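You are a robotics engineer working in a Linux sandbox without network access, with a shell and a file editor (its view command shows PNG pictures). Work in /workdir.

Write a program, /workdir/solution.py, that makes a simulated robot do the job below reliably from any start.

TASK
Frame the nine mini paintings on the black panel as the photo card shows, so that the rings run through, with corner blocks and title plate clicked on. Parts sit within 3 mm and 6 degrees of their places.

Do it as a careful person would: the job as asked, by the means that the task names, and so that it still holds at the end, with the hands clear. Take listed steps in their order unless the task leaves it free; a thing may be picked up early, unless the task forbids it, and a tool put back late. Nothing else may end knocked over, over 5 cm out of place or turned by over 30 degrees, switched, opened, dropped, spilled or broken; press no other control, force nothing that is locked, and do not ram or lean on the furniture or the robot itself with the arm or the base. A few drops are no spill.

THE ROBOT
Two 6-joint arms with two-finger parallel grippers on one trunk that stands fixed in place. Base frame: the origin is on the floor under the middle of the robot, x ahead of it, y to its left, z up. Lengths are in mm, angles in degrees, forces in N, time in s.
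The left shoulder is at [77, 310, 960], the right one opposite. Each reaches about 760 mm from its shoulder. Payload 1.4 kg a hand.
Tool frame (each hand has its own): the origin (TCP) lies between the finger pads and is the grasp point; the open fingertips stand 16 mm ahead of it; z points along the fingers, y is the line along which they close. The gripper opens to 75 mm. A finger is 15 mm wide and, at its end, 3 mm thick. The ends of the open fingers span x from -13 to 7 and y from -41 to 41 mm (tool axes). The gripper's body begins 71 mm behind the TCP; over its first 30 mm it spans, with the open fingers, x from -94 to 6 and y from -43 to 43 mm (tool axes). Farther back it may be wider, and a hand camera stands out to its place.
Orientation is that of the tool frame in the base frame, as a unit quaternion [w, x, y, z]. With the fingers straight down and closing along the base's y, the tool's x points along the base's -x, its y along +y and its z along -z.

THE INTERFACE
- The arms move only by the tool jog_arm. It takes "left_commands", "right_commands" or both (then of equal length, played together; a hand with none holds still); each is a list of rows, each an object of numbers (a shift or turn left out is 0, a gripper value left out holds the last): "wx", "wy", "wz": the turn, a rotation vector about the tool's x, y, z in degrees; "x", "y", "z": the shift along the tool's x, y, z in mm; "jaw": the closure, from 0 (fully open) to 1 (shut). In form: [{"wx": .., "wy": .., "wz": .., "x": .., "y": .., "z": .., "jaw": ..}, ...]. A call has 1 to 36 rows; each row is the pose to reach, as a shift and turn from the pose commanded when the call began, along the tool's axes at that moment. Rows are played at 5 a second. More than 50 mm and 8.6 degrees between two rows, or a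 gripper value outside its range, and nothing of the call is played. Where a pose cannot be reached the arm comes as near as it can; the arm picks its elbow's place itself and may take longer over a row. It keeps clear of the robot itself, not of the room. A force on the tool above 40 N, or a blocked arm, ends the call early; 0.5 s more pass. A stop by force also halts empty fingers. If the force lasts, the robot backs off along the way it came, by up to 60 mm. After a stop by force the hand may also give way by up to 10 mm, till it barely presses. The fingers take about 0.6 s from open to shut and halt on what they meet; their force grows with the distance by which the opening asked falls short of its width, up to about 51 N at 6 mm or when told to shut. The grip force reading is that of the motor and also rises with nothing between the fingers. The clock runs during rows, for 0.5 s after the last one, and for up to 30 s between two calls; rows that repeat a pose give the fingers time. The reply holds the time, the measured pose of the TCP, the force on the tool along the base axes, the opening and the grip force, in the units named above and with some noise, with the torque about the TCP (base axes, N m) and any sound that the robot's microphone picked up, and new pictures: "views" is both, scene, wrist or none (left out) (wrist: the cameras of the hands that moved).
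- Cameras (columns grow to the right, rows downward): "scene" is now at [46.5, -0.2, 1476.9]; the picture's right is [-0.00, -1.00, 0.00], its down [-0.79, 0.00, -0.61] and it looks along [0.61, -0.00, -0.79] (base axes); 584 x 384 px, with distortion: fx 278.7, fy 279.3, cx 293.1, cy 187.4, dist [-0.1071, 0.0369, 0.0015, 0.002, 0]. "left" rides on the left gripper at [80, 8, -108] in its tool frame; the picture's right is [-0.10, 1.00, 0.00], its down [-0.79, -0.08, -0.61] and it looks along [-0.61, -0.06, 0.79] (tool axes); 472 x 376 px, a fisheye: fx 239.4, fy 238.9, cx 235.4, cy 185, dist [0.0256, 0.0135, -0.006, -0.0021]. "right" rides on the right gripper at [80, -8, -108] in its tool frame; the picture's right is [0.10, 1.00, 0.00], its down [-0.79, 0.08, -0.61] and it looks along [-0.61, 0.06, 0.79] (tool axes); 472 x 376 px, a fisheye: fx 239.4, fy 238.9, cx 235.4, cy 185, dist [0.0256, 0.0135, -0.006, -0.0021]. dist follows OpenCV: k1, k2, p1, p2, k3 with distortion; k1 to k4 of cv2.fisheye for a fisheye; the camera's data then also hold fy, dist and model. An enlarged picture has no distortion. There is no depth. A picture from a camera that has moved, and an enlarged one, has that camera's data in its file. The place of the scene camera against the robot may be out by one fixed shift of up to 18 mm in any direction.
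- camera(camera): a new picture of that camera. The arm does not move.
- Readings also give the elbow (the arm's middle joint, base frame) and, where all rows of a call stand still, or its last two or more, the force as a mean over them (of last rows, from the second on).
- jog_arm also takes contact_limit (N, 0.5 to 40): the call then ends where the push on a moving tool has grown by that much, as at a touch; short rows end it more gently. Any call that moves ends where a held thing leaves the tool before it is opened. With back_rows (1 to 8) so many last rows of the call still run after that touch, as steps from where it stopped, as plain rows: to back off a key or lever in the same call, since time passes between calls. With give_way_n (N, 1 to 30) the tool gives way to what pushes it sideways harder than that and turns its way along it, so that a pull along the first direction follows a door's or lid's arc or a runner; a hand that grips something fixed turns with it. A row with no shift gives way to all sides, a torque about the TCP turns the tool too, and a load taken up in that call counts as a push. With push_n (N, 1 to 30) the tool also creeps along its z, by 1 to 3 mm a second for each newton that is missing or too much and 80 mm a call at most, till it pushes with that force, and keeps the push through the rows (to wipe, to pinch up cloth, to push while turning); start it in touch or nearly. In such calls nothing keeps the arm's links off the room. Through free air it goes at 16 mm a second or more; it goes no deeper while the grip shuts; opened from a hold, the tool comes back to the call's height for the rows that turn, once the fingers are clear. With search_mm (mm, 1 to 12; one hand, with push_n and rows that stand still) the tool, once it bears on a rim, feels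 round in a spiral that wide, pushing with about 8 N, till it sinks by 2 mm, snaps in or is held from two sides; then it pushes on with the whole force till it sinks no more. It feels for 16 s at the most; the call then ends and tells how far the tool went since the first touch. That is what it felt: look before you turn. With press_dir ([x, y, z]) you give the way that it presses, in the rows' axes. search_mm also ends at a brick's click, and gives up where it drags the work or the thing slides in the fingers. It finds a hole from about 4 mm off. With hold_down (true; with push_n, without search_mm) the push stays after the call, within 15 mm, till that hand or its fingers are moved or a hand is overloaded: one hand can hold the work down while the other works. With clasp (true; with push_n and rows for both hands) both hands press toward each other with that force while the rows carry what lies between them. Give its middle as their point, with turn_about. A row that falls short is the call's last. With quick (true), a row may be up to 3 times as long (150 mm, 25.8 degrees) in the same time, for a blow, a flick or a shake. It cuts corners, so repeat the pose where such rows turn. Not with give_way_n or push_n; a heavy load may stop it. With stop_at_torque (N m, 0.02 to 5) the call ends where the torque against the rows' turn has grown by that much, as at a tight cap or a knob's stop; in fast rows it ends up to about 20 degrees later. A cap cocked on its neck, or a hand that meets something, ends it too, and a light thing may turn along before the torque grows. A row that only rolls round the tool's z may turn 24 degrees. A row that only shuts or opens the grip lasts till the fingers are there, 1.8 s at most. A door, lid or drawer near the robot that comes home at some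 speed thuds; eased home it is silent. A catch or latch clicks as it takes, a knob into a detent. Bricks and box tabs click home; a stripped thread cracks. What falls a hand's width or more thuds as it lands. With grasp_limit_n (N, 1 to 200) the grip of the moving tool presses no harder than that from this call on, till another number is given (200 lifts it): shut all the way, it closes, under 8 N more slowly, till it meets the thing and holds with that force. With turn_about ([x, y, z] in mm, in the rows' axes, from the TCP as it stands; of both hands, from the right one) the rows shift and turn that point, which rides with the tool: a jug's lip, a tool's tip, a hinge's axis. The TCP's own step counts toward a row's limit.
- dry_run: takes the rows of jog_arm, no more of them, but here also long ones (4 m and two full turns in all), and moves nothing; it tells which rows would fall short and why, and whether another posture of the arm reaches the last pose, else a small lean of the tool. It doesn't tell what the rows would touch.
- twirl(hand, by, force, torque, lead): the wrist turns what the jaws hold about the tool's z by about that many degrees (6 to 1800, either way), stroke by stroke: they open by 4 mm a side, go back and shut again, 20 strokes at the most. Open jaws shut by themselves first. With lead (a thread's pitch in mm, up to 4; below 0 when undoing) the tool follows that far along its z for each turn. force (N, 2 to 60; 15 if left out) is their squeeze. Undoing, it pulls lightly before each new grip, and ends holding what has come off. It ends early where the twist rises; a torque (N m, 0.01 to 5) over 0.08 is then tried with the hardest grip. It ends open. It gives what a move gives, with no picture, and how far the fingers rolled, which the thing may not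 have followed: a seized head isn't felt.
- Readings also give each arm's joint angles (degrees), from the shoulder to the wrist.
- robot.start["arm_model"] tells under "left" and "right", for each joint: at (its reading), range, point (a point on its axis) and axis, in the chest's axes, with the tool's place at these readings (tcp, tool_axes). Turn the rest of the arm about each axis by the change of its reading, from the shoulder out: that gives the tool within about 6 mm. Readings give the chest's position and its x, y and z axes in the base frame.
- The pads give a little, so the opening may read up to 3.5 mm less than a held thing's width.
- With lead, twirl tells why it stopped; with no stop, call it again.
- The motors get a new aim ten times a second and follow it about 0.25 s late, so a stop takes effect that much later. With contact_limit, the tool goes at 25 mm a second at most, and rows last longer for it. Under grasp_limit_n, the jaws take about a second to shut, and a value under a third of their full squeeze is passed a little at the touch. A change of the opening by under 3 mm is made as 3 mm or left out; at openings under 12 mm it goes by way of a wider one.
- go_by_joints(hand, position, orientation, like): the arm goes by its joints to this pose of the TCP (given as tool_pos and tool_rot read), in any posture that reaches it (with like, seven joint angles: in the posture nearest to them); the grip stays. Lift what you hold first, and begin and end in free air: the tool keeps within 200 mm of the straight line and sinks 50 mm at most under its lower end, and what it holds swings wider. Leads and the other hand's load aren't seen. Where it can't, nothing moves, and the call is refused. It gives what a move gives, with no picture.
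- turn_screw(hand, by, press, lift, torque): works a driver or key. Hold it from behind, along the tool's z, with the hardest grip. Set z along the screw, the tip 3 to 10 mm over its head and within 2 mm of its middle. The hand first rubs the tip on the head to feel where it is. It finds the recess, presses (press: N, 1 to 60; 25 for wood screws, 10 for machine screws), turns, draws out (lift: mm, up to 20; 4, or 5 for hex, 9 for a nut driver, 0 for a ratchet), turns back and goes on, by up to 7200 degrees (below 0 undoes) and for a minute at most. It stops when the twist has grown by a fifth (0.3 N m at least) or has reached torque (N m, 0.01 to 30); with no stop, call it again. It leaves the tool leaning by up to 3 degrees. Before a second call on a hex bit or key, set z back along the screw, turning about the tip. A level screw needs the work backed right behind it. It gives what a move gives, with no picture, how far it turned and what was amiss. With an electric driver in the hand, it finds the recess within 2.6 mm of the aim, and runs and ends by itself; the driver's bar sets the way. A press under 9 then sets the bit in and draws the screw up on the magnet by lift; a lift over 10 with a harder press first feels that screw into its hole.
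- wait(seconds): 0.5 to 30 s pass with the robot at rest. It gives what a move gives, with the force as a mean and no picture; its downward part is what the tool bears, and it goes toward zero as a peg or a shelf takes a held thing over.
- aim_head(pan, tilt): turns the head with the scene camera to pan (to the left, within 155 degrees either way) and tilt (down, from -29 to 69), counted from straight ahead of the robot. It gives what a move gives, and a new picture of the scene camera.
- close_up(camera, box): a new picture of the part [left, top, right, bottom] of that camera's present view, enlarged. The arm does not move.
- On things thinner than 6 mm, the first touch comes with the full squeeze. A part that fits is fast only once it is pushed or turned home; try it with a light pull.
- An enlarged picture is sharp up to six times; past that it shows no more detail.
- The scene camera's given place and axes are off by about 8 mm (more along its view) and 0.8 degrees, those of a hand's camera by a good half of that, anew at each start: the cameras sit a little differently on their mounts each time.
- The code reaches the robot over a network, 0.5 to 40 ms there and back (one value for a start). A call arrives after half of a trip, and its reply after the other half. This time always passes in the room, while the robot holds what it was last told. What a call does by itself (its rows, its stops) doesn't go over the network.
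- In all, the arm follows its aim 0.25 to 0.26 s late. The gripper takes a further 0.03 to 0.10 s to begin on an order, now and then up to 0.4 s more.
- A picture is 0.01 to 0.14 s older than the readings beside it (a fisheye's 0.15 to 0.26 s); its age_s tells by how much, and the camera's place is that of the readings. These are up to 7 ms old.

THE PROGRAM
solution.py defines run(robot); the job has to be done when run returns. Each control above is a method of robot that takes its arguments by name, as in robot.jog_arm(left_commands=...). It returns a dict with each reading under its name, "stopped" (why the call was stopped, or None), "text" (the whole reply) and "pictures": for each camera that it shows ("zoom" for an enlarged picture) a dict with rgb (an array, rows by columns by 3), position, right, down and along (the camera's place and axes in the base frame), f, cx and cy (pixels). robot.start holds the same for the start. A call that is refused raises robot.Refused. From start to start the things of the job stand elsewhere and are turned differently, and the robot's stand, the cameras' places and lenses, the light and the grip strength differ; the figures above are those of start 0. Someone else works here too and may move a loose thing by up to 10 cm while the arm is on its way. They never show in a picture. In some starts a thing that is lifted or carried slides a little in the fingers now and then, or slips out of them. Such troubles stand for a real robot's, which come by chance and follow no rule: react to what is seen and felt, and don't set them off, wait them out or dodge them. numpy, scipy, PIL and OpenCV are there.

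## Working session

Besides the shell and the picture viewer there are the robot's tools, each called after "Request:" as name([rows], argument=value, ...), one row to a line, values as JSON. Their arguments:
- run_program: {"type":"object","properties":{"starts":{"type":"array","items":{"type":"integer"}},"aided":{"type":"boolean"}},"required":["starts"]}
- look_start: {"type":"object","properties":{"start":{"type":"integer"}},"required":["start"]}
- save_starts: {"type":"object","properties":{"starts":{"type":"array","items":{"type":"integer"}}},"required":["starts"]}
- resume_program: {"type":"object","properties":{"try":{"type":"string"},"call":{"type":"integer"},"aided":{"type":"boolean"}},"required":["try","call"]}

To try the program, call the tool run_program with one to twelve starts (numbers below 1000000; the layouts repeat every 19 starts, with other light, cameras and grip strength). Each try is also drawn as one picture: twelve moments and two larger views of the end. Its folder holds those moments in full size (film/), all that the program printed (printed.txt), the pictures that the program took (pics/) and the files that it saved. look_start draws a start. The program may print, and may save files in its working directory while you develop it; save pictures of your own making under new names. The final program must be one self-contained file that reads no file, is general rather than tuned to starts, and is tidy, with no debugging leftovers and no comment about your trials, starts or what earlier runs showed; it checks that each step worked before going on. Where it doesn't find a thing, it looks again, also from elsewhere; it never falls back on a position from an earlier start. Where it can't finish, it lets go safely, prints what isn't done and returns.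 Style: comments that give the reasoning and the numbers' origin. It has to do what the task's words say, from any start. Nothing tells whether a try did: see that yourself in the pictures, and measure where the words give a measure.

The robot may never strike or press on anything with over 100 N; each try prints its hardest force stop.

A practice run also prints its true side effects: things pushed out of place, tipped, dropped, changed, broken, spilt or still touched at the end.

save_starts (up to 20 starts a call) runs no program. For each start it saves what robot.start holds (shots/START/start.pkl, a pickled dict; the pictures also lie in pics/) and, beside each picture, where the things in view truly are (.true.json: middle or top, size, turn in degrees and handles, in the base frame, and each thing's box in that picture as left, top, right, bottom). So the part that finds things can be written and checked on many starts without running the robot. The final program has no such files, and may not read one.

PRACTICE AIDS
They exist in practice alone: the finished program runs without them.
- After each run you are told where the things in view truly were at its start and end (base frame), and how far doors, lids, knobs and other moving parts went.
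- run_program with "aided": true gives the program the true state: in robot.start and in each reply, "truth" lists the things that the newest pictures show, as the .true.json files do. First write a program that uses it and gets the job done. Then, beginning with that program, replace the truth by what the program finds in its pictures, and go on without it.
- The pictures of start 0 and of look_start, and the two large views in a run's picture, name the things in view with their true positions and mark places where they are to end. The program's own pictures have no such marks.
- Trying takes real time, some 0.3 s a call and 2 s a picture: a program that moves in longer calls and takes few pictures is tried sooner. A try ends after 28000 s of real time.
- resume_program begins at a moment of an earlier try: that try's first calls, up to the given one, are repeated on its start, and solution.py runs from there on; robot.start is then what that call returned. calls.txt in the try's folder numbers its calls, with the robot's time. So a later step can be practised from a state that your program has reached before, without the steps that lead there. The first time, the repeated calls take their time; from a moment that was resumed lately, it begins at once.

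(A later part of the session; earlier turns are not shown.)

View /workdir/view/fin.jpg

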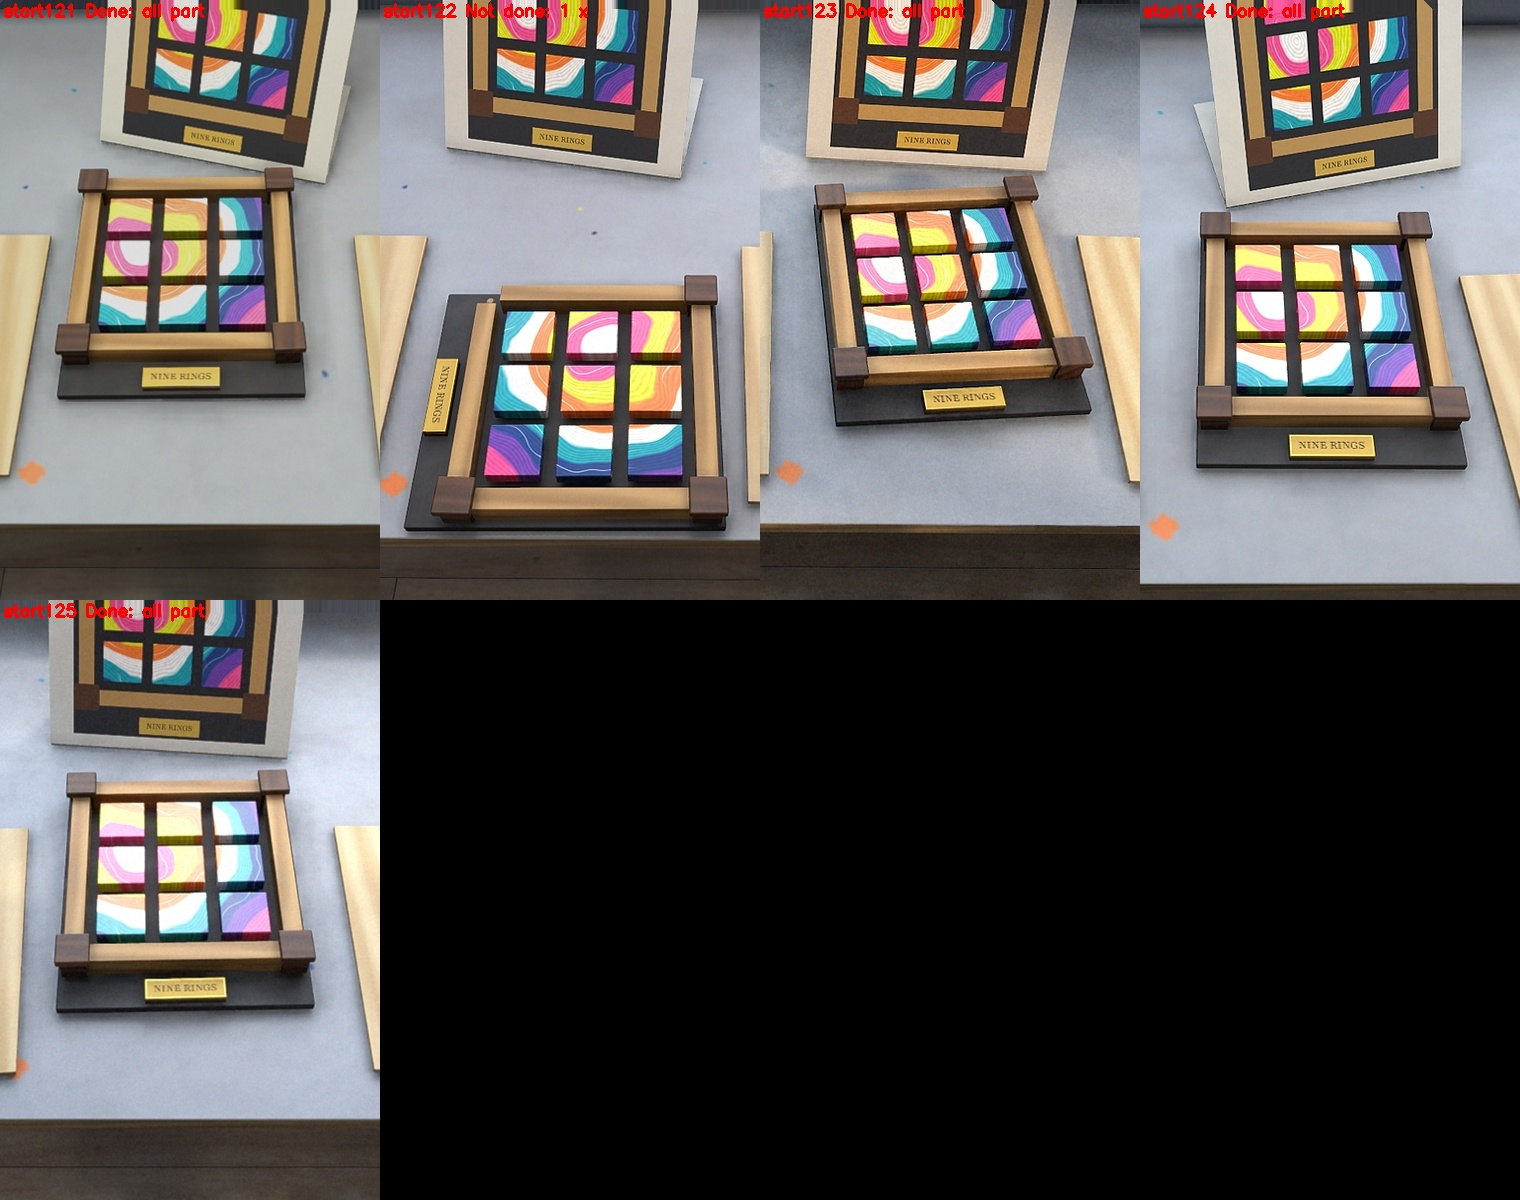

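View /workdir/runs/057_start122/film.png

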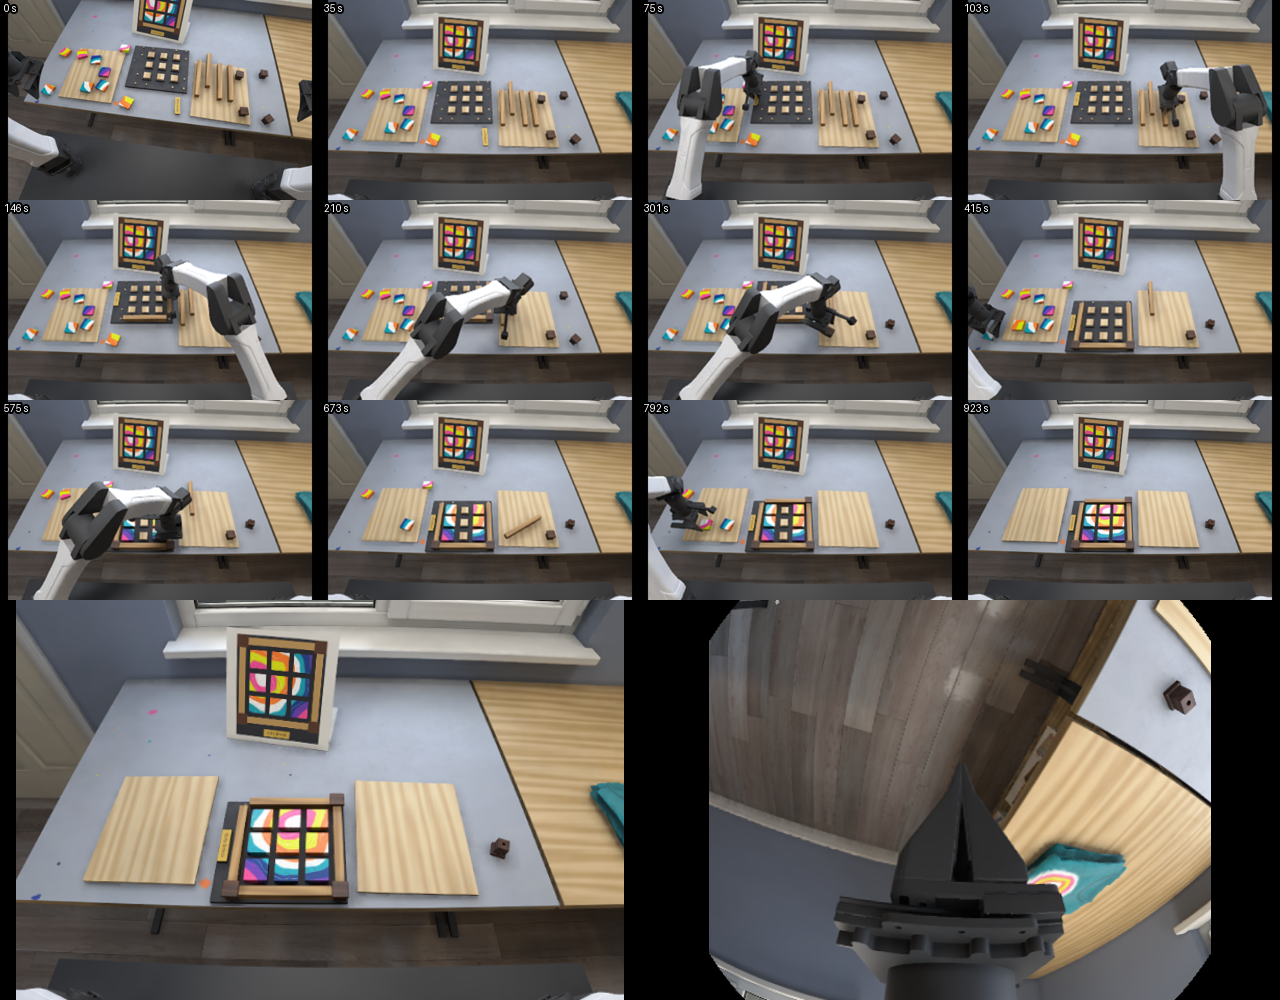

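```bash
cd /workdir && cat src/50_plan.py
```

```text
# ----------------------------------------------------------------------------
# Planning: which hand takes a part how, and where it has to be set down on
# the way. Costs are in rough units of risk; a fresh grip costs REGRIP.
# ----------------------------------------------------------------------------

REGRIP = 4.0
HOVER = 40.0            # a hand has to reach this far above each grip, too
LEANS = np.arange(-40, 56, 5)
CORNER_DROP = 4.0       # a corner block is let go this high, as the fingertips come down on the rails


class Grasp:
    """A tool pose in a thing's frame. A lean above zero lowers the camera."""

    def __init__(self, frame, width, lean, cost=0.0, fit_to_seat=True):
        self.frame, self.width, self.lean, self.cost, self.fit_to_seat = frame, width, lean, cost, fit_to_seat


def pinch(height, depth, floor, lean):
    """The tool with its tips `depth` past a point on the z axis, but no lower than `floor`."""
    sin, cos = abs(math.sin(math.radians(lean))), math.cos(math.radians(lean))
    half = (FINGER_FRONT - FINGER[-1][1]) / 2
    if cos > 0.3:
        depth = min(depth, (height - floor - half * sin) / cos)
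    return shift(z=height) @ turn(y=180 - lean) @ shift(half - FINGER_FRONT, 0, depth - FINGER_TIP)


def all_grasps():
    """Grips across the middle for exact work, and off the middle for things at the end of the reach."""
    grasps = {kind: [] for kind in KINDS}
    for lean in LEANS:
        for yaw, (offset, floor, cost) in itertools.product((0, 90, 180, 270), ((0, 4, 0), (0, 9, 2), (-16, 4, 2))):
            frame = turn(z=yaw) @ shift(offset) @ pinch(9.5, 7, floor, lean)
            grasps[PAINTING].append(Grasp(frame, 50, lean, cost, offset == 0))
            if floor == 4:  # for one that lies face down
                grasps[PAINTING].append(Grasp(PAINTING.flip @ frame, 50, lean, cost, False))
        for yaw, offset in itertools.product((0, 180), (0, -26, 26)):
            frame = turn(z=yaw) @ shift(offset) @ pinch(7.5, 5, 2.5, lean)
            grasps[PLATE].append(Grasp(frame, 22, lean, abs(offset) / 12, offset == 0))
        # 25 mm off the middle of a rail, its near end comes into the camera's view.
        for yaw, offset in itertools.product((0, 180), (-80, -55, -25, 15, 55, 80)):
            frame = turn(z=yaw) @ shift(offset) @ pinch(19, 6, 10, lean)
            cost = abs(offset + 25) / 50 + (offset / 60) ** 2
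            grasps[RAIL].append(Grasp(frame, 20, lean, cost))
            if abs(lean) <= 30 and lean % 10 == 0:  # for a rail on its side, or upside down
                along = turn(z=yaw) @ shift(offset)
                sideways = shift(z=13) @ turn(x=-90) @ along @ pinch(6, 4, 0.5, lean)
                grasps[RAIL] += [Grasp(sideways, 26, lean, cost, False),
                                 Grasp(turn(x=180) @ along @ pinch(-4, 5, -10, lean), 20, lean, cost, False)]
    for lean, yaw in itertools.product(range(-50, 51, 10), (0, 180)):  # for a painting on its edge
        edge = shift(z=8) @ turn(x=-90) @ turn(z=yaw)
        grasps[PAINTING] += [Grasp(edge @ turn(z=90) @ pinch(height, 5, -20, lean), 50, lean, 0, False)
                             for height in (0, 17)]
        grasps[PAINTING].append(Grasp(edge @ pinch(19, 4, 0, lean), 16, lean, 1.5, False))
    for lean, yaw in itertools.product(range(-175, 181, 5), (0, 90, 180, 270)):
        if lean % 10 == 0 or abs(lean) < 60:
            grasps[CORNER].append(Grasp(turn(z=yaw) @ pinch(30.75, 9, 0, lean), 34, lean, 0, False))
        if -15 <= lean <= 35:  # the camera sees the stem, and the tips stay high enough over the rails
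            grasps[CORNER].append(Grasp(turn(z=yaw) @ pinch(30.75, 9, 22.5, lean), 34, lean, 0.1))
        if 30 <= lean < 60:
            grasps[CORNER].append(Grasp(turn(z=yaw) @ shift(-10) @ pinch(30.75, 9, 0, lean), 34, lean, 1.5, False))
    return grasps


GRASPS = all_grasps()


@functools.lru_cache(maxsize=None)
def hand_points(opening):
    """The fingers' ends, whose place is well known, and the rest of the hand."""
    points = gripper_points(opening)
    return points[points[:, 2] > -30], points[points[:, 2] <= -30]


def clear_of(terrain, tools, opening, margin):
    """Whether the hand can come down to these poses. Its body needs more room than its tips."""
    tips, body = (transform(tools, points) for points in hand_points(round(opening)))
    return (terrain.gap(tips, margin) > 0) & (terrain.gap(body, 3 + 3 * margin) > 4 * margin)


def crowding(terrain, tools, width):
    """Nothing where 8 mm are free beside each finger, too much where there are not even 3."""
    return np.where(clear_of(terrain, tools, width + 6, 1), 1.2 * ~clear_of(terrain, tools, width + 16, 3), np.inf)


def angles_to(tools, other):
    return np.degrees(np.arccos(np.clip(((tools[..., :3, :3] * other[:3, :3]).sum(axis=(-1, -2)) - 1) / 2, -1, 1)))


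def strain(arm, tools):
    """The cost of these poses for an arm: near its limits it cannot correct its aim."""
    read = shift(*-arm.errors[10:13]) @ tools
    room = np.minimum(Posture(arm.base, read).room, Posture(arm.base, shift(z=HOVER) @ read).room + 2)
    lean = np.degrees(np.arccos(np.clip(-tools[..., 2, 2], -1, 1)))
    costs = np.where(room < 3, np.inf, np.maximum(14 - room, 0) ** 2 / 40 + (lean / 30) ** 2)
    for failure in arm.failures:  # what has failed is not the first choice again
        near = np.linalg.norm(tools[..., :2, 3] - failure[:2, 3], axis=-1) < 25
        costs = costs + near * (0.7 + 1.5 * (angles_to(tools, failure) < 15))
    return costs


def grasp_costs(arms, terrain, frame, grasps):
    """The cost of each grasp on a thing at this pose, one row for each arm."""
    tools = frame @ np.array([grasp.frame for grasp in grasps])
    costs = np.array([strain(arm, tools) for arm in arms])
    widths = np.array([grasp.width for grasp in grasps])
    for width in set(widths):
        some = np.flatnonzero((widths == width) & (costs < np.inf).any(axis=0))
        costs[:, some] += crowding(terrain, tools[some], width)
    return costs


class Step:
    """One pick and put, or one nudge. The goal is given in the panel's frame if it is a seat."""

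    def __init__(self, cost, part, arm=None, grasp=None, goal=None, seat=None, rest=None, push=None):
        self.cost, self.part, self.arm, self.grasp = cost, part, arm, grasp
        self.goal, self.seat, self.rest, self.push = goal, seat, rest, push


class Spots:
    """Level places with room around them, and the ways to set one part down there."""

    def __init__(self, arms, bench, part, kept_free):
        kind, self.arms, self.grasps = part.kind, arms, GRASPS[part.kind]
        self.terrain, taken = bench.terrain(part), Terrain(bench.things(part) + kept_free, bench.level)
        places = table_grid(0, 35).reshape(-1, 3)
        places = places[bench.within(places, 45) & (places[:, 0] < 640)]
        self.held, self.rest, risks = [], [], []
        drops = kind.drops[:1] if part.is_upright() else kind.drops
        for (held, rest), yaw in itertools.product(drops, range(0, 360, 30)):
            room = 0 if np.allclose(held, rest) else 2.5  # for the finger under a part that is to tip over
            held, rest = (self.grounded(kind, turn(z=yaw) @ frame) for frame in (held, rest))
            points = places[:, None] + transform(held, kind.skin[::3])
            level = taken.at(points, -6).min(axis=1)
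            fine = ((taken.at(points, 9).max(axis=1) < level + 0.5) & (level < bench.level + BOARD_THICKNESS + 0.5)
                    & bench.within(points, 12).all(axis=1))
            for (x, y, _), z in zip(places[fine], level[fine]):
                self.held.append(shift(x, y, z + room) @ held)
                self.rest.append(shift(x, y, z) @ rest)
                # Tipping over is less sure than setting down, and by the edge a slip ends on the floor.
                risks.append(REGRIP * (2 if room else 1) + max(110 - bench.from_edge(self.rest[-1][:3, 3]), 0) / 30)
        self.risks = np.float32(risks)
        self.put, self.take = (self.rough_costs(frames) for frames in (self.held, self.rest))
        self.checked = set()

    @staticmethod
    def grounded(kind, frame):
        frame = frame @ shift(*-kind.middle)
        return shift(z=-transform(frame, kind.skin)[:, 2].min()) @ frame

    def rough_costs(self, frames):
        """Costs by place, arm and grasp, with only the table top in the way."""
        grips = np.array([grasp.frame for grasp in self.grasps])
        bodies = np.array([transform(grasp.frame, hand_points(grasp.width + 6)[1]) for grasp in self.grasps])
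        costs = np.full((len(frames), len(self.arms), len(grips)), np.inf, np.float32)
        for tilt, indices in itertools.groupby(range(len(frames)), lambda index: tuple(frames[index][2, :3].round(3))):
            some, able = np.array(list(indices)), np.flatnonzero((bodies @ tilt).min(axis=1) > -20)
            for chunk in np.array_split(some, 1 + len(some) // 400):
                tools = np.array([frames[index] for index in chunk])[:, None] @ grips[able]
                for row, arm in enumerate(self.arms):
                    costs[chunk[:, None], row, able] = strain(arm, tools)
        return costs

    def check(self, index):
        """Puts the true costs of a place in for its rough ones. Tells whether that was done before."""
        if index in self.checked:
            return True
        self.checked.add(index)
        self.put[index], self.take[index] = (grasp_costs(self.arms, self.terrain, frames[index], self.grasps)
                                             for frames in (self.held, self.rest))
        return False

    def route(self, first, last, stops):
        """The cheapest way with this many stops: its cost, and its first arm, grasp and place.

        `first` and `last` hold the costs of taking the part and of seating it, by arm and
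        grasp. Without `last` the way ends at its last stop.
        """
        own = np.array([grasp.cost for grasp in self.grasps], np.float32)
        while self.held:
            ahead, choices = last, []
            for _ in range(stops):
                takes = self.take + own + (0 if ahead is None else np.float32(ahead))
                takes = takes.reshape(len(takes), -1)
                onward = self.put + (takes.min(axis=1) + self.risks)[:, None, None]
                ahead = onward.min(axis=0)
                choices.append((onward.argmin(axis=0), takes.argmin(axis=1)))
            total = first + ahead
            grip, places = total.argmin(), []
            if total.min() == np.inf:
                break
            for place_for, grip_for in reversed(choices):
                places.append(place_for.flat[grip])
                grip = grip_for[places[-1]]
            if all([self.check(place) for place in places]):
                return (total.min(), *np.unravel_index(total.argmin(), total.shape), places[0])
        return np.inf, 0, 0, None


class Nudge:
    """A stroke of the shut fingers that moves a part along the table. With a pivot it swings the part."""

    PRESS = 10.0    # sent this much too low, the leaning hand presses with about 3 N

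    def __init__(self, tools, way, press, pivot, cost):
        self.tools, self.way, self.press, self.pivot, self.cost = np.array(tools), way, press, pivot, cost
        self.lever = None if pivot is None else np.cross(self.tools[0, :3] @ (0, 0, FINGER_TIP, 1) - pivot, way)[2]
        self.longest = 120 if pivot is None else int(min(120, 0.8 * abs(self.lever)))

    def motion(self, distance):
        if self.pivot is None:
            return shift(*self.way * distance)
        return turn_about((0, 0, math.degrees(distance / self.lever)), self.pivot)


def nudges(part, bearing, terrain):
    """The strokes for fingers that lean along this bearing.

    Rolled a quarter turn, the camera is clear of the table at any lean, and the hand
    reaches 60 mm farther than it can grip. It draws a part by pressing on its far top
    edge, which also keeps it from toppling; on a flat top the fingers' smooth backs
    only slide. A long part is swung by drawing or pushing one of its ends.
    """
    ahead, aside, _ = rotation((0, 0, bearing)).T
    points, middle = transform(part.pose, part.kind.skin), part.middle()
    across = (points - middle) @ aside
    lengthy = part.kind in (RAIL, PLATE) and np.ptp(across) > 0.8 * part.kind.size[0]
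    for share in (0, -0.42, 0.42, -0.25, 0.25) if lengthy else [0]:
        line = share * np.ptp(across)
        under = points[np.abs(across - line) < 8]
        under = under + np.outer(line - (under - middle) @ aside, aside)
        near = under[(under @ ahead).argmin()]
        pivot = points[(across * share).argmin()] if share else None
        hooks, short_hooks, pokes = [], [], []
        for lean, roll in itertools.product(range(20, 66, 5), (-90, 90)):
            axes = turn(z=bearing) @ turn(y=180 - lean)

            def placed(point, thickness, back):
                return shift(*point) @ axes @ shift(-thickness, 0, back - FINGER_TIP) @ turn(z=roll)

            # A finger is 2.9 mm thick at its tip and tapers by 9 degrees, so 4.2 mm at 8 mm behind it.
            if lean >= 40:
                edge = under[(under @ (axes @ turn(y=-9))[:3, 0]).argmin()]
                hooks.append(placed(edge, 4.2, 8))
                short_hooks.append(placed(edge, 3.4, 3))
            pokes.append(placed((*(near - 10 * ahead)[:2], terrain.at(near) + 2.5), 2.9, 0))
        if abs(share) != 0.25:
            yield Nudge(hooks, -ahead, Nudge.PRESS, pivot, 0)
            yield Nudge(short_hooks, -ahead, Nudge.PRESS, pivot, 3)
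        if part.kind is not CORNER:
            yield Nudge(pokes, ahead, 0, pivot, 1)


class Planner:
    """The next step for the bench as it stands."""

    def __init__(self, bench, arms, sweep=None):
        self.bench, self.arms, self.kept_free = bench, arms, [(sweep, np.eye(4))] if sweep else []
        self.seatings = {}
        # Seats are judged with the frame finished, so that the order of the work blocks none.
        beside = [(part.shape, part.pose) for part in bench.lying() if not bench.on_panel(part)]
        seated = [(kind.shape, bench.panel @ seat) for kind in KINDS for seat in kind.seats]
        self.finished = Terrain(bench.fixtures() + beside + seated, bench.level)

    def takings(self, part):
        """The costs of taking a part, by arm and grasp. One that is held has only the grip that it has."""
        grasps = GRASPS[part.kind]
        if part.grip:
            return np.array([[0 if (arm, grasp) == part.grip else np.inf for grasp in grasps] for arm in self.arms])
        return grasp_costs(self.arms, self.bench.terrain(part), part.pose, grasps) + [grasp.cost for grasp in grasps]

    def seating(self, kind, seat):
        """The ways in which a part fits this seat: (costs by arm and grasp, seat, pose)."""
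        if (kind, seat) not in self.seatings:
            grasps, lift = GRASPS[kind], shift(z=CORNER_DROP if kind is CORNER else 0)
            # The lower the camera, the flatter it sees the seat.
            extra = [(grasp.lean / (20 if grasp.lean > 0 else 35)) ** 2 if grasp.fit_to_seat and -25 <= grasp.lean <= 35
                     else np.inf for grasp in grasps]
            frames = [kind.seats[seat] @ turn(z=yaw) for yaw in range(0, 360, kind.same)]
            self.seatings[kind, seat] = [
                (grasp_costs(self.arms, self.finished, lift @ self.bench.panel @ frame, grasps) + extra, seat, frame)
                for frame in frames]
        return self.seatings[kind, seat]

    def endings(self, part, seats):
        return [way for seat in seats for way in self.seating(part.kind, seat)]

    def direct(self, part, seats):
        """The best way to bring a part to one of these seats with one grip."""
        first, best = self.takings(part), Step(np.inf, part)
        for last, seat, frame in self.endings(part, seats):
            total = first + last
            if total.min() < best.cost:
                arm, grasp = np.unravel_index(total.argmin(), total.shape)
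                best = Step(total.min(), part, self.arms[arm], GRASPS[part.kind][grasp], frame, seat)
        return best

    def staged(self, part, seats=()):
        """The first step of the best way by places on the table: to one of these seats, or only aside."""
        first, best, aside = self.takings(part), Step(np.inf, part), not seats
        last = None if aside else np.min([costs for costs, _, _ in self.endings(part, seats)], axis=0)
        if first.min() < np.inf and (aside or last.min() < np.inf):
            spots = Spots(self.arms, self.bench, part, self.kept_free)
            for stops in (1,) if aside else (1, 2, 3):
                if first.min() + stops * REGRIP < best.cost:
                    cost, arm, grasp, place = spots.route(first, last, stops)
                    if cost < best.cost:
                        best = Step(cost, part, self.arms[arm], GRASPS[part.kind][grasp],
                                    spots.held[place], rest=spots.rest[place])
        return best

    def awkwardness(self, part, terrain, frame):
        """The cost of the best grip on a part at this pose. Where there is none, it grows with the reach that lacks."""
        grasps = GRASPS[part.kind]
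        costs = grasp_costs(self.arms, terrain, frame, grasps) + [grasp.cost for grasp in grasps]
        tools = frame @ np.array([grasp.frame for grasp in grasps])
        room = max(Posture(arm.base, tools[tools[:, 2, 2] < -0.75]).room.max() for arm in self.arms)
        return min(costs.min(), 15 + max(3 - room, 0) / 2)

    def nudged(self, part):
        """The best way to move a part along the table to where it can be gripped, or nearer to that."""
        terrain, points = self.bench.terrain(part), transform(part.pose, part.kind.skin)
        best, now = Step(np.inf, part), self.awkwardness(part, terrain, part.pose)
        ground = terrain.at(points).max() + 1
        for nudge in (nudge for bearing in range(-120, 121, 6) for nudge in nudges(part, bearing, terrain)):
            costs = np.array([strain(arm, nudge.tools) for arm in self.arms])
            for distance in range(0, nudge.longest + 1, 10):
                tools, motion = shift(*nudge.way * distance) @ nudge.tools, nudge.motion(distance)
                able = clear_of(terrain, tools, 0, 1) & np.isfinite([strain(arm, tools) for arm in self.arms])
                costs, moved = np.where(able, costs, np.inf), transform(motion, points)
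                if (costs.min() >= best.cost or terrain.at(moved, min(distance // 10, 3)).max() > ground
                        or self.bench.from_edge(moved).min() < 20):
                    break
                then = self.awkwardness(part, terrain, motion @ part.pose)
                cost = costs.min() + nudge.cost + then + distance / 60
                if then < now - 1 and cost < best.cost:
                    arm, index = np.unravel_index(costs.argmin(), costs.shape)
                    best = Step(cost, part, self.arms[arm], Grasp(inverse(part.pose) @ nudge.tools[index], 0, 0),
                                rest=motion @ part.pose, push=(nudge.way * distance, nudge.press))
        return best

    def next_step(self, parts, seats_for, aside=False, limit=np.inf):
        """The cheapest pick and put for one of these parts, or None. The easy ones go first and make room."""
        for step in sorted((self.direct(part, seats_for(part)) for part in parts), key=lambda step: step.cost):
            seats = seats_for(step.part)
            if step.cost > REGRIP + 1 and (seats or aside):
                step = min(step, self.staged(step.part, () if aside else seats), key=lambda step: step.cost)
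            if step.cost < limit:
                return step
        return None

    def next_nudge(self, parts):
        step = min(map(self.nudged, parts), key=lambda step: step.cost, default=None)
        return step if step and step.cost < np.inf else None
```

```bash
cd /workdir && sed -n 260,530p src/45_bench.py; cat src/55_head.py; ls dev
```

```text
    def from_edge(self, points):
        return (points - self.edge[:3, 3]) @ self.edge[:3, 0]

    def within(self, points, margin):
        """Which points are sure to be on the table: its sides lie beyond all that has been seen on it."""
        return (self.from_edge(points) > margin) & (points[..., 1] > self.span[0]) & (points[..., 1] < self.span[1])

    def bare_places(self):
        places = table_grid(self.level, 8).reshape(-1, 3)
        return places[(self.terrain().at(places, 15) < self.level + 1) & self.between_sides(places)
                      & (self.from_edge(places) > 15) & (self.from_edge(places) < 550)]

    def on_panel(self, part):
        return PANEL.solids[0].distance(transform(inverse(self.panel), part.middle()[None]) * (1, 1, 0))[0] < 1

    def lying(self):
        return [part for part in self.parts if not part.grip]

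    def loose(self):
        return [part for part in self.lying() if part.seat is None]

    def strays(self):
        return [part for part in self.loose() if self.on_panel(part)]

    def open_seats(self, part):
        """The seats that a part may take now. A corner block's cap covers the ends of two rails."""
        def taken(kind):
            return {other.seat for other in self.parts if other.kind is kind}

        def covered(seat):
            points = transform(self.panel @ part.kind.seats[seat], part.kind.skin)
            return any(other.shape.distance(transform(inverse(other.pose), points)).min() < 12
                       for other in self.strays() if other is not part)

        seats = {part.cell} - {self.handle} if part.kind is PAINTING else range(len(part.kind.seats))
        return [seat for seat in seats if seat not in taken(part.kind) and not covered(seat)
                and (part.kind is not CORNER or {seat, (seat - 1) % 4} <= taken(RAIL))]

    def near_seats(self, part):
        """The open seats on the robot's half of the panel's rim."""
        return [seat for seat in self.open_seats(part) if part.kind is not PAINTING
                and (self.panel[:3, :3] @ part.kind.seats[seat][:3, 3]) @ self.edge[:3, 0] < 50]

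    def claim_seat(self, part):
        """Takes a part that is found on a seat as seated. A hand has yet to look at it."""
        for seat, yaw in itertools.product(self.open_seats(part), range(0, 360, part.kind.same)):
            frame = self.panel @ part.kind.seats[seat] @ turn(z=yaw)
            distance, angle = apart(frame, part.pose)
            if distance < 4 and angle < 6:
                part.seat, part.pose = seat, frame

    def fasten(self, part):
        """Takes a part that does not come off the panel as home on the seat under it, the way round that it is."""
        frames = [(seat, self.panel @ frame @ turn(z=yaw)) for seat, frame in enumerate(part.kind.seats)
                  for yaw in range(0, 360, min(part.kind.same, 180))]
        seat, frame = min(frames, key=lambda item: sum(apart(item[1], part.pose)))
        if apart(frame, part.pose)[0] < part.kind.entry + 5:
            part.seat, part.pose, part.home, part.clicked = seat, frame, True, True

    def assembly(self, *left_out):
        """The panel with what sits on it. The parts have some play, so their edges count less."""
        solids = [solid.moved(part.kind.seats[part.seat], 0.4) for part in self.parts
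                  if part.seat is not None and part not in left_out for solid in part.shape.solids]
        return Shape(*PANEL.solids, *solids)

    def move_panel(self, frame):
        for part in self.lying():
            if self.on_panel(part):
                part.pose = frame @ inverse(self.panel) @ part.pose
        self.panel = frame

    def overhang(self):
        return -self.from_edge(transform(self.panel, PANEL.solids[0].hull()[:4])).min()

    def work_place(self):
        """Where the panel is to be drawn to for the work; None if it is there.

        The hands reach all seats upright once the middle pad is 410 mm ahead of the
        robot. For that its rim may jut over the table's edge.
        """
        inward, sideways, _ = self.edge[:3, :3].T
        pull = min(self.OVERHANG - self.overhang(), self.panel[0, 3] - 410)
        ground = Terrain([(BOARD, frame) for frame in self.boards], self.level)
        rim = transform(self.panel, Shape(PANEL.solids[0]).skin(10))
        while pull > 20:
            for aside in sorted(range(-40, 41, 5), key=abs):
                move = aside * sideways - pull * inward
                if ground.at(rim + move, 8).max() < self.level + 1:
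                    return shift(*move) @ self.panel
            pull -= 10
        return None

    def displacement(self):
        return 0.0 if self.origin is None else apart(self.panel, self.origin)[0]

    def own_place(self):
        """Where the panel is to be pushed back to; None if it is there. Of the 50 mm allowed, 15 ease the reach."""
        return blend(self.origin, self.panel, 15 / self.displacement()) if self.displacement() > 38 else None

    def sweep(self, place):
        """The room that the panel takes on its way to a place."""
        corners = transform(np.array([self.panel, place]), PANEL.solids[0].hull()[:4]).reshape(-1, 3)
        outline = cv2.convexHull(np.float32(corners[:, :2]))[:, 0]
        rings = [np.column_stack([outline, np.full(len(outline), self.level + z)]) for z in (0, 40)]
        return Shape(Solid(rings, rounding=5))

    @staticmethod
    def lyings_near(survey, ground, kind, lyings, middle, yaw):
        """Poses of a part in a patch, for each of these ways of lying."""
        eye, frames = survey.view.camera[:3, 3], []
        for lying in lyings:
            if kind is RAIL:
                yaws = yaw + np.array([-1.5, 0, 1.5])
            elif kind is PLATE:
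                yaws = yaw + np.arange(-10, 11, 5)
            else:
                yaws = np.arange(0, 90 if abs(lying[2, 2]) > 0.9 else 360, 10)
            for extra in yaws:
                frame = turn(z=extra) @ lying @ shift(*-kind.middle)
                height = ground.at(middle) - transform(frame, kind.skin)[:, 2].min()
                place = eye + (middle - eye) * (height - eye[2]) / (middle[2] - eye[2])
                frames.append(shift(*place) @ frame)
        return frames

    def fit_part(self, survey, ground, kind, lyings, patch):
        """The best fit of a part in a patch: its score and its pose."""
        reach = {RAIL: (36, 14), PAINTING: (30, 30)}.get(kind, (10, 10))
        fits, tried, others = [], [], self.things()
        for frame in survey.search(kind.shape, self.lyings_near(survey, ground, kind, lyings, *patch), reach, 6):
            sight = unit(transform(frame, kind.middle) - survey.view.camera[:3, 3])
            for margin in (-4, 3, 10):  # on a board's edge, a few mm decide whether it tilts
                guess = ground.rest(kind, frame, margin)
                rise = (transform(guess, kind.middle) - transform(frame, kind.middle))[2]
                guess = shift(*sight[:2] * rise / sight[2]) @ guess
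                if any(d < 1.5 and a < 2 for d, a in (apart(guess, other) for other in tried)):
                    continue
                tried.append(guess)
                tilt = 0.4 if apart(guess, frame)[1] < 0.5 else 3.0
                fit = refine(kind.shape, guess, survey.view, [5, 5, tilt, tilt, tilt, 8], others,
                             reaches=(5, 3, 3), pivot=transform(guess, kind.middle))
                fits.append((self.score(survey, kind, fit), fit.pose))
        return max(fits, key=lambda item: item[0], default=(0, None))

    def score(self, survey, kind, fit):
        """How sure it is that a part is there, from 0 to 1.

        Its edges tell the most, as strong light pales its colour and glare can hide its picture.
        Each time that a hand has looked there in vain takes some of the score away.
        """
        view, middle = survey.view, transform(fit.pose, kind.middle)
        whole = view.inside(view.project(transform(fit.pose, kind.skin))).mean()
        looks = ramp(survey.share(kind, fit.pose), 0, 0.25)
        if kind is PAINTING and shows_underside(view, fit.pose):
            looks = ramp(pocket_likeness(view, fit.pose), 0.1, 0.65)
        elif kind is PAINTING:
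            looks *= 0.75 + 0.25 * ramp(self.card.likeness(view, fit.pose).max(), 0.4, 0.8)
        misses = sum(other is kind and length(place - middle) < 20 for other, place in self.misses)
        return fit.support * looks * ramp(whole, 0.5, 0.9) * 0.85 ** misses

    def missing(self, kinds=KINDS):
        return sum(len(kind.seats) for kind in kinds) - sum(part.kind in kinds for part in self.parts)

    def find_parts(self, survey, least=LIKELY, doubted=()):
        """Adds missing parts to the list, and gives them. `doubted` holds the fits of those just struck off it."""
        known, free = len(self.parts), self.on_table(survey)
        # Each kind is looked for twice, as a part stands out better once its neighbours are known.
        for kind in (kind for kind in 2 * KINDS if self.missing([kind])):
            survey.view.explain(self.things())
            for part in self.lying():
                free &= ~survey.view.outline(part.shape, part.pose)
            size, margin = {RAIL: ((195, 24), 6), CORNER: ((38, 38), 8), PLATE: ((80, 22), 2)}.get(kind, ((54, 54), 2))
            level, ground = self.level + 5 + kind.middle[2], self.terrain()
            wanted, evidence = self.missing([kind]), survey.evidence[kind] * free
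            places = list(self.best_patches(wanted + 6, survey.view, evidence, level, size, margin))
            found = [self.fit_part(survey, ground, kind, kind.lyings, place) for place in places]
            found += [(score, frame) for other, score, frame in doubted if other is kind]
            if known and sum(score > self.SURE for score, _ in found) < wanted:
                found += [self.fit_part(survey, ground, kind, [way], place) for way in kind.tumbles for place in places]
            for score, frame in sorted(found, key=lambda item: -item[0]):
                middle = transform(frame, kind.middle)
                if (score > self.POSSIBLE and self.missing([kind]) and self.is_vacant(middle)
                        and (score > least or self.seen_twice(kind, middle, survey.view.camera[:3, 3]))):
                    self.parts.append(Part(kind, frame))
                    self.span = [min(self.span[0], middle[1]), max(self.span[1], middle[1])]
        survey.view.explain([])
        self.name_paintings(survey)
        for part in sorted(self.parts[known:], key=lambda part: part.kind is CORNER):  # a block needs its rails
            self.identify(survey.view, part)
            self.claim_seat(part)
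        return self.parts[known:]

    def seen_twice(self, kind, middle, eye):
        """Notes a faint fit, and tells whether it was also seen from elsewhere, as chance edges are not."""
        self.hints.append((kind, middle, eye))
        return any(other is kind and length(place - middle) < 8 and length(origin - eye) > 100
                   for other, place, origin in self.hints)

    def is_vacant(self, point):
        return all(part.shape.distance(transform(inverse(part.pose), point[None]))[0] > 6 for part in self.lying())

    def review(self, survey, least):
        """Follows the panel, keeps the parts that are still where they were, and looks for the others."""
        assembly, doubted = self.assembly(), []
        frames = survey.search(assembly, [self.panel @ turn(z=yaw) for yaw in (-4, -2, 0, 2, 4)], (16, 16), 2)
        fits = [refine(assembly, frame, survey.view, [10, 10, 0.5, 0.1, 0.1, 3]) for frame in frames]
        fit = max(fits, key=lambda fit: fit.support, default=Fit(None))
        if fit.support < 0.55:
            fit = find_panel(survey, assembly, self.panel[2, 3], 0)
        if fit.support > 0.45:
            self.move_panel(shift(*fit.pose[:2, 3], self.panel[2, 3]) @ turn(z=heading(fit.pose[:3, 0])))
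        for part in self.lying():
            fit = refine(part.shape, part.pose, survey.view, [4, 4, 0.5, 0.5, 0.5, 5], self.things(part), (5, 3, 3))
            score = self.score(survey, part.kind, fit)
            if part.seat is not None:
                part.home &= part.clicked or part.looks > 2 or (score > 0.35 and self.seems_home(survey, part, fit))
                continue
            if score > self.SURE:
                part.pose = fit.pose
            elif not part.unseen:  # one that has shifted along its length still fits somewhat, so it is sought anew
                self.parts.remove(part)
                doubted.append((part.kind, score + 0.05, fit.pose))
        self.find_parts(survey, least, doubted)

    def seems_home(self, survey, part, fit):
        """Whether a seated part looks right from the head, to which a raised part seems shifted."""
        if part.kind is PAINTING:
            likeness = self.card.likeness(survey.view, part.pose)
            if likeness[part.cell, 0] < likeness.max() - 0.03:
                return False
        distance, angle = apart(fit.pose, part.pose)
        return distance < 2.5 and angle < 4

    def name_paintings(self, survey):
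        """Gives each new painting its cell of the card, and turns its frame the way the card has it."""
        new = [part for part in self.parts if part.kind is PAINTING and part.cell is None]
        cells = sorted(set(range(len(CELLS))) - {part.cell for part in self.parts})
        if new:
            likeness = np.array([self.card.likeness(survey.view, part.pose)[cells] for part in new])
            for index, choice in zip(*linear_sum_assignment(likeness.max(axis=2), maximize=True)):
                new[index].cell = cells[choice]
                if new[index].is_upright():  # the grasps for any other need its y to point upward
                    new[index].pose = new[index].pose @ turn(z=90 * likeness[index, choice].argmax())

    def identify(self, view, part):
        """Turns a part's pose to suit its picture, title or holes. Tells whether it was right before."""
        before = part.pose
        likeness = self.card.likeness(view, before) if part.kind is PAINTING else np.zeros(1)
        if likeness.max() > 0.7:
            if part.is_upright() and likeness.max() > likeness[part.cell, 0] + 0.06:
                cell, quarters = map(int, np.unravel_index(likeness.argmax(), likeness.shape))
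                for other in self.parts:
                    if other.cell == cell and other is not part:  # the two were taken for each other
                        other.cell, other.seat, other.home = part.cell, None, False
                part.cell, part.pose = cell, before @ turn(z=90 * quarters)
        elif part.kind is PLATE:
            if self.card.title_match(view, before @ turn(z=180)) > self.card.title_match(view, before) + 0.1:
                part.pose = before @ turn(z=180)
        elif part.kind is not CORNER:
            if self.holes_show(view, part, before @ part.kind.flip) > self.holes_show(view, part, before):
                part.pose = before @ part.kind.flip
        return part.pose is before

    def holes_show(self, view, part, frame):
        """Above zero if a part's holes or pocket are seen where this pose has them, below if not; else zero."""
        if not shows_underside(view, frame):
            return 0.0
        if part.kind is PAINTING:
            return pocket_likeness(view, frame) - 0.35
        fit = refine(HOLES, frame, view, [2, 2, 2, 0.5, 0.5, 0.5], self.things(part), reaches=(5, 3))
        return fit.support - 0.4 if fit.count else 0.0
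# ----------------------------------------------------------------------------
# The head. All places are kept in the frame of its camera, levelled on the panel.
# ----------------------------------------------------------------------------

class Head:
    TILT = 54           # the table's whole depth is then in view, and so is the card
    TABLE_LEVEL = 750   # a first guess at the panel's face, good to 45 mm

    def __init__(self, robot):
        self.robot, self.pan, self.correction = robot, None, np.eye(4)

    def aim(self, pan):
        if pan != self.pan:
            self.pan, self.picture = pan, self.robot.aim_head(pan=pan, tilt=self.TILT)['pictures']['scene']

    def view(self, picture):
        return View(picture, given_pose(picture) @ self.correction)

    def enlarged(self, points, border=0):
        view = self.view(self.picture)
        box = box_around(view.project(points), border, view, least=40)
        return self.robot.close_up(camera='scene', box=box)['pictures']['zoom']

    def survey(self, level, pan=0):
        """The table in six enlarged tiles, which show three times as much detail as the plain picture."""
        self.aim(pan)
        camera = self.view(self.picture).camera
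        tiles = [self.enlarged(transform(camera, 500 * (rectangle(0.72, 0.46, 1, (x, y)))))
                 for y in (-0.1, 0.32) for x in (-0.66, 0, 0.66)]
        return Survey(self.view(stitched(tiles)), table_grid(level, 8)[25:85, 45:170])

    def read_card(self):
        """The card, found in the plain picture and read from an enlarged one; or None."""
        picture = self.robot.camera(camera='scene')['pictures']['scene']
        lens = np.array([[picture['f'], 0, picture['cx']], [0, picture['f'], picture['cy']], [0, 0, 1]])
        straight = cv2.undistort(picture['rgb'], lens, np.array(picture['dist']))
        rough = Card.find(self.view(dict(picture, rgb=straight, model=None)))
        return rough and (Card.find(self.view(self.enlarged(transform(rough.frame, Card.DRAWING), 10))) or rough)

    def first_look(self):
        """The bench with its parts. If the panel or the card is not seen ahead, the head turns."""
        for pan in (0, 20, -20):
            survey = self.survey(self.TABLE_LEVEL, pan)
            fit = find_panel(survey, PANEL, self.TABLE_LEVEL, 45)
            if fit.support < 0.5:
                continue
            camera = survey.view.camera
            righting = turn_about(turn_onto(fit.pose[:3, 2], Z_AXIS), camera[:3, 3])
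            self.correction = self.correction @ inverse(camera) @ righting @ camera
            survey.view.camera = righting @ camera
            card = self.read_card()
            if card:
                bench = Bench(survey, righting @ fit.pose, card)
                bench.find_parts(survey)
                return bench
        return None
__pycache__
a1.py
a2.py
a3.py
a4.py
a5.py
a6.py
a7.py
b1.py
b2.py
b3.py
base.py
benches.pkl
c1.py
c2.py
c3.py
c4.py
c5.py
d1.py
d2.py
d3.py
d4.py
d5.py
d6.py
d7.py
d8.py
dbg.py
dims.py
e1.py
e2.py
e3.py
ed.py
exp.py
f1.py
f2.py
faces.pkl
fin.py
g1.py
g2.py
g3.py
g4.py
h1.py
h2.py
h3.py
h4.py
h5.py
holds.pkl
i1.py
i2.py
i3.py
i4.py
junk_a.pkl
junk_b.pkl
k1.py
k2.py
k3.py
k4.py
k5.py
k6.py
k7.py
k8.py
k9.py
l1.py
lib.py
m1.py
m2.pkl
m2.py
m3.py
m4.py
m5.py
m6.py
m7.py
m8.py
m9.py
n1.py
n2.py
n3.py
n4.py
nb.py
p1.py
p2.py
p3.py
pk.py
plates.pkl
plates2.pkl
r1.py
r2.py
replay.py
replay2.py
s1.py
s2.py
sheet.py
solution_041.py
solution_056.py
solution_057.py
src_bak_017
src_bak_018
src_bak_038
st.py
states
sv.py
t1.py
t2.py
t3.py
t4.py
t5.py
tb.py
tb1.py
tb2.py
tb3.py
tb4.py
tr.sh
ts.sh
v1.py
v2.py
v3.py
x1.py
x2.py
x3.py
x_back.py
x_deaf.py
x_drop.py
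x_nudge.py
x_resume.py
x_tumble.py
```

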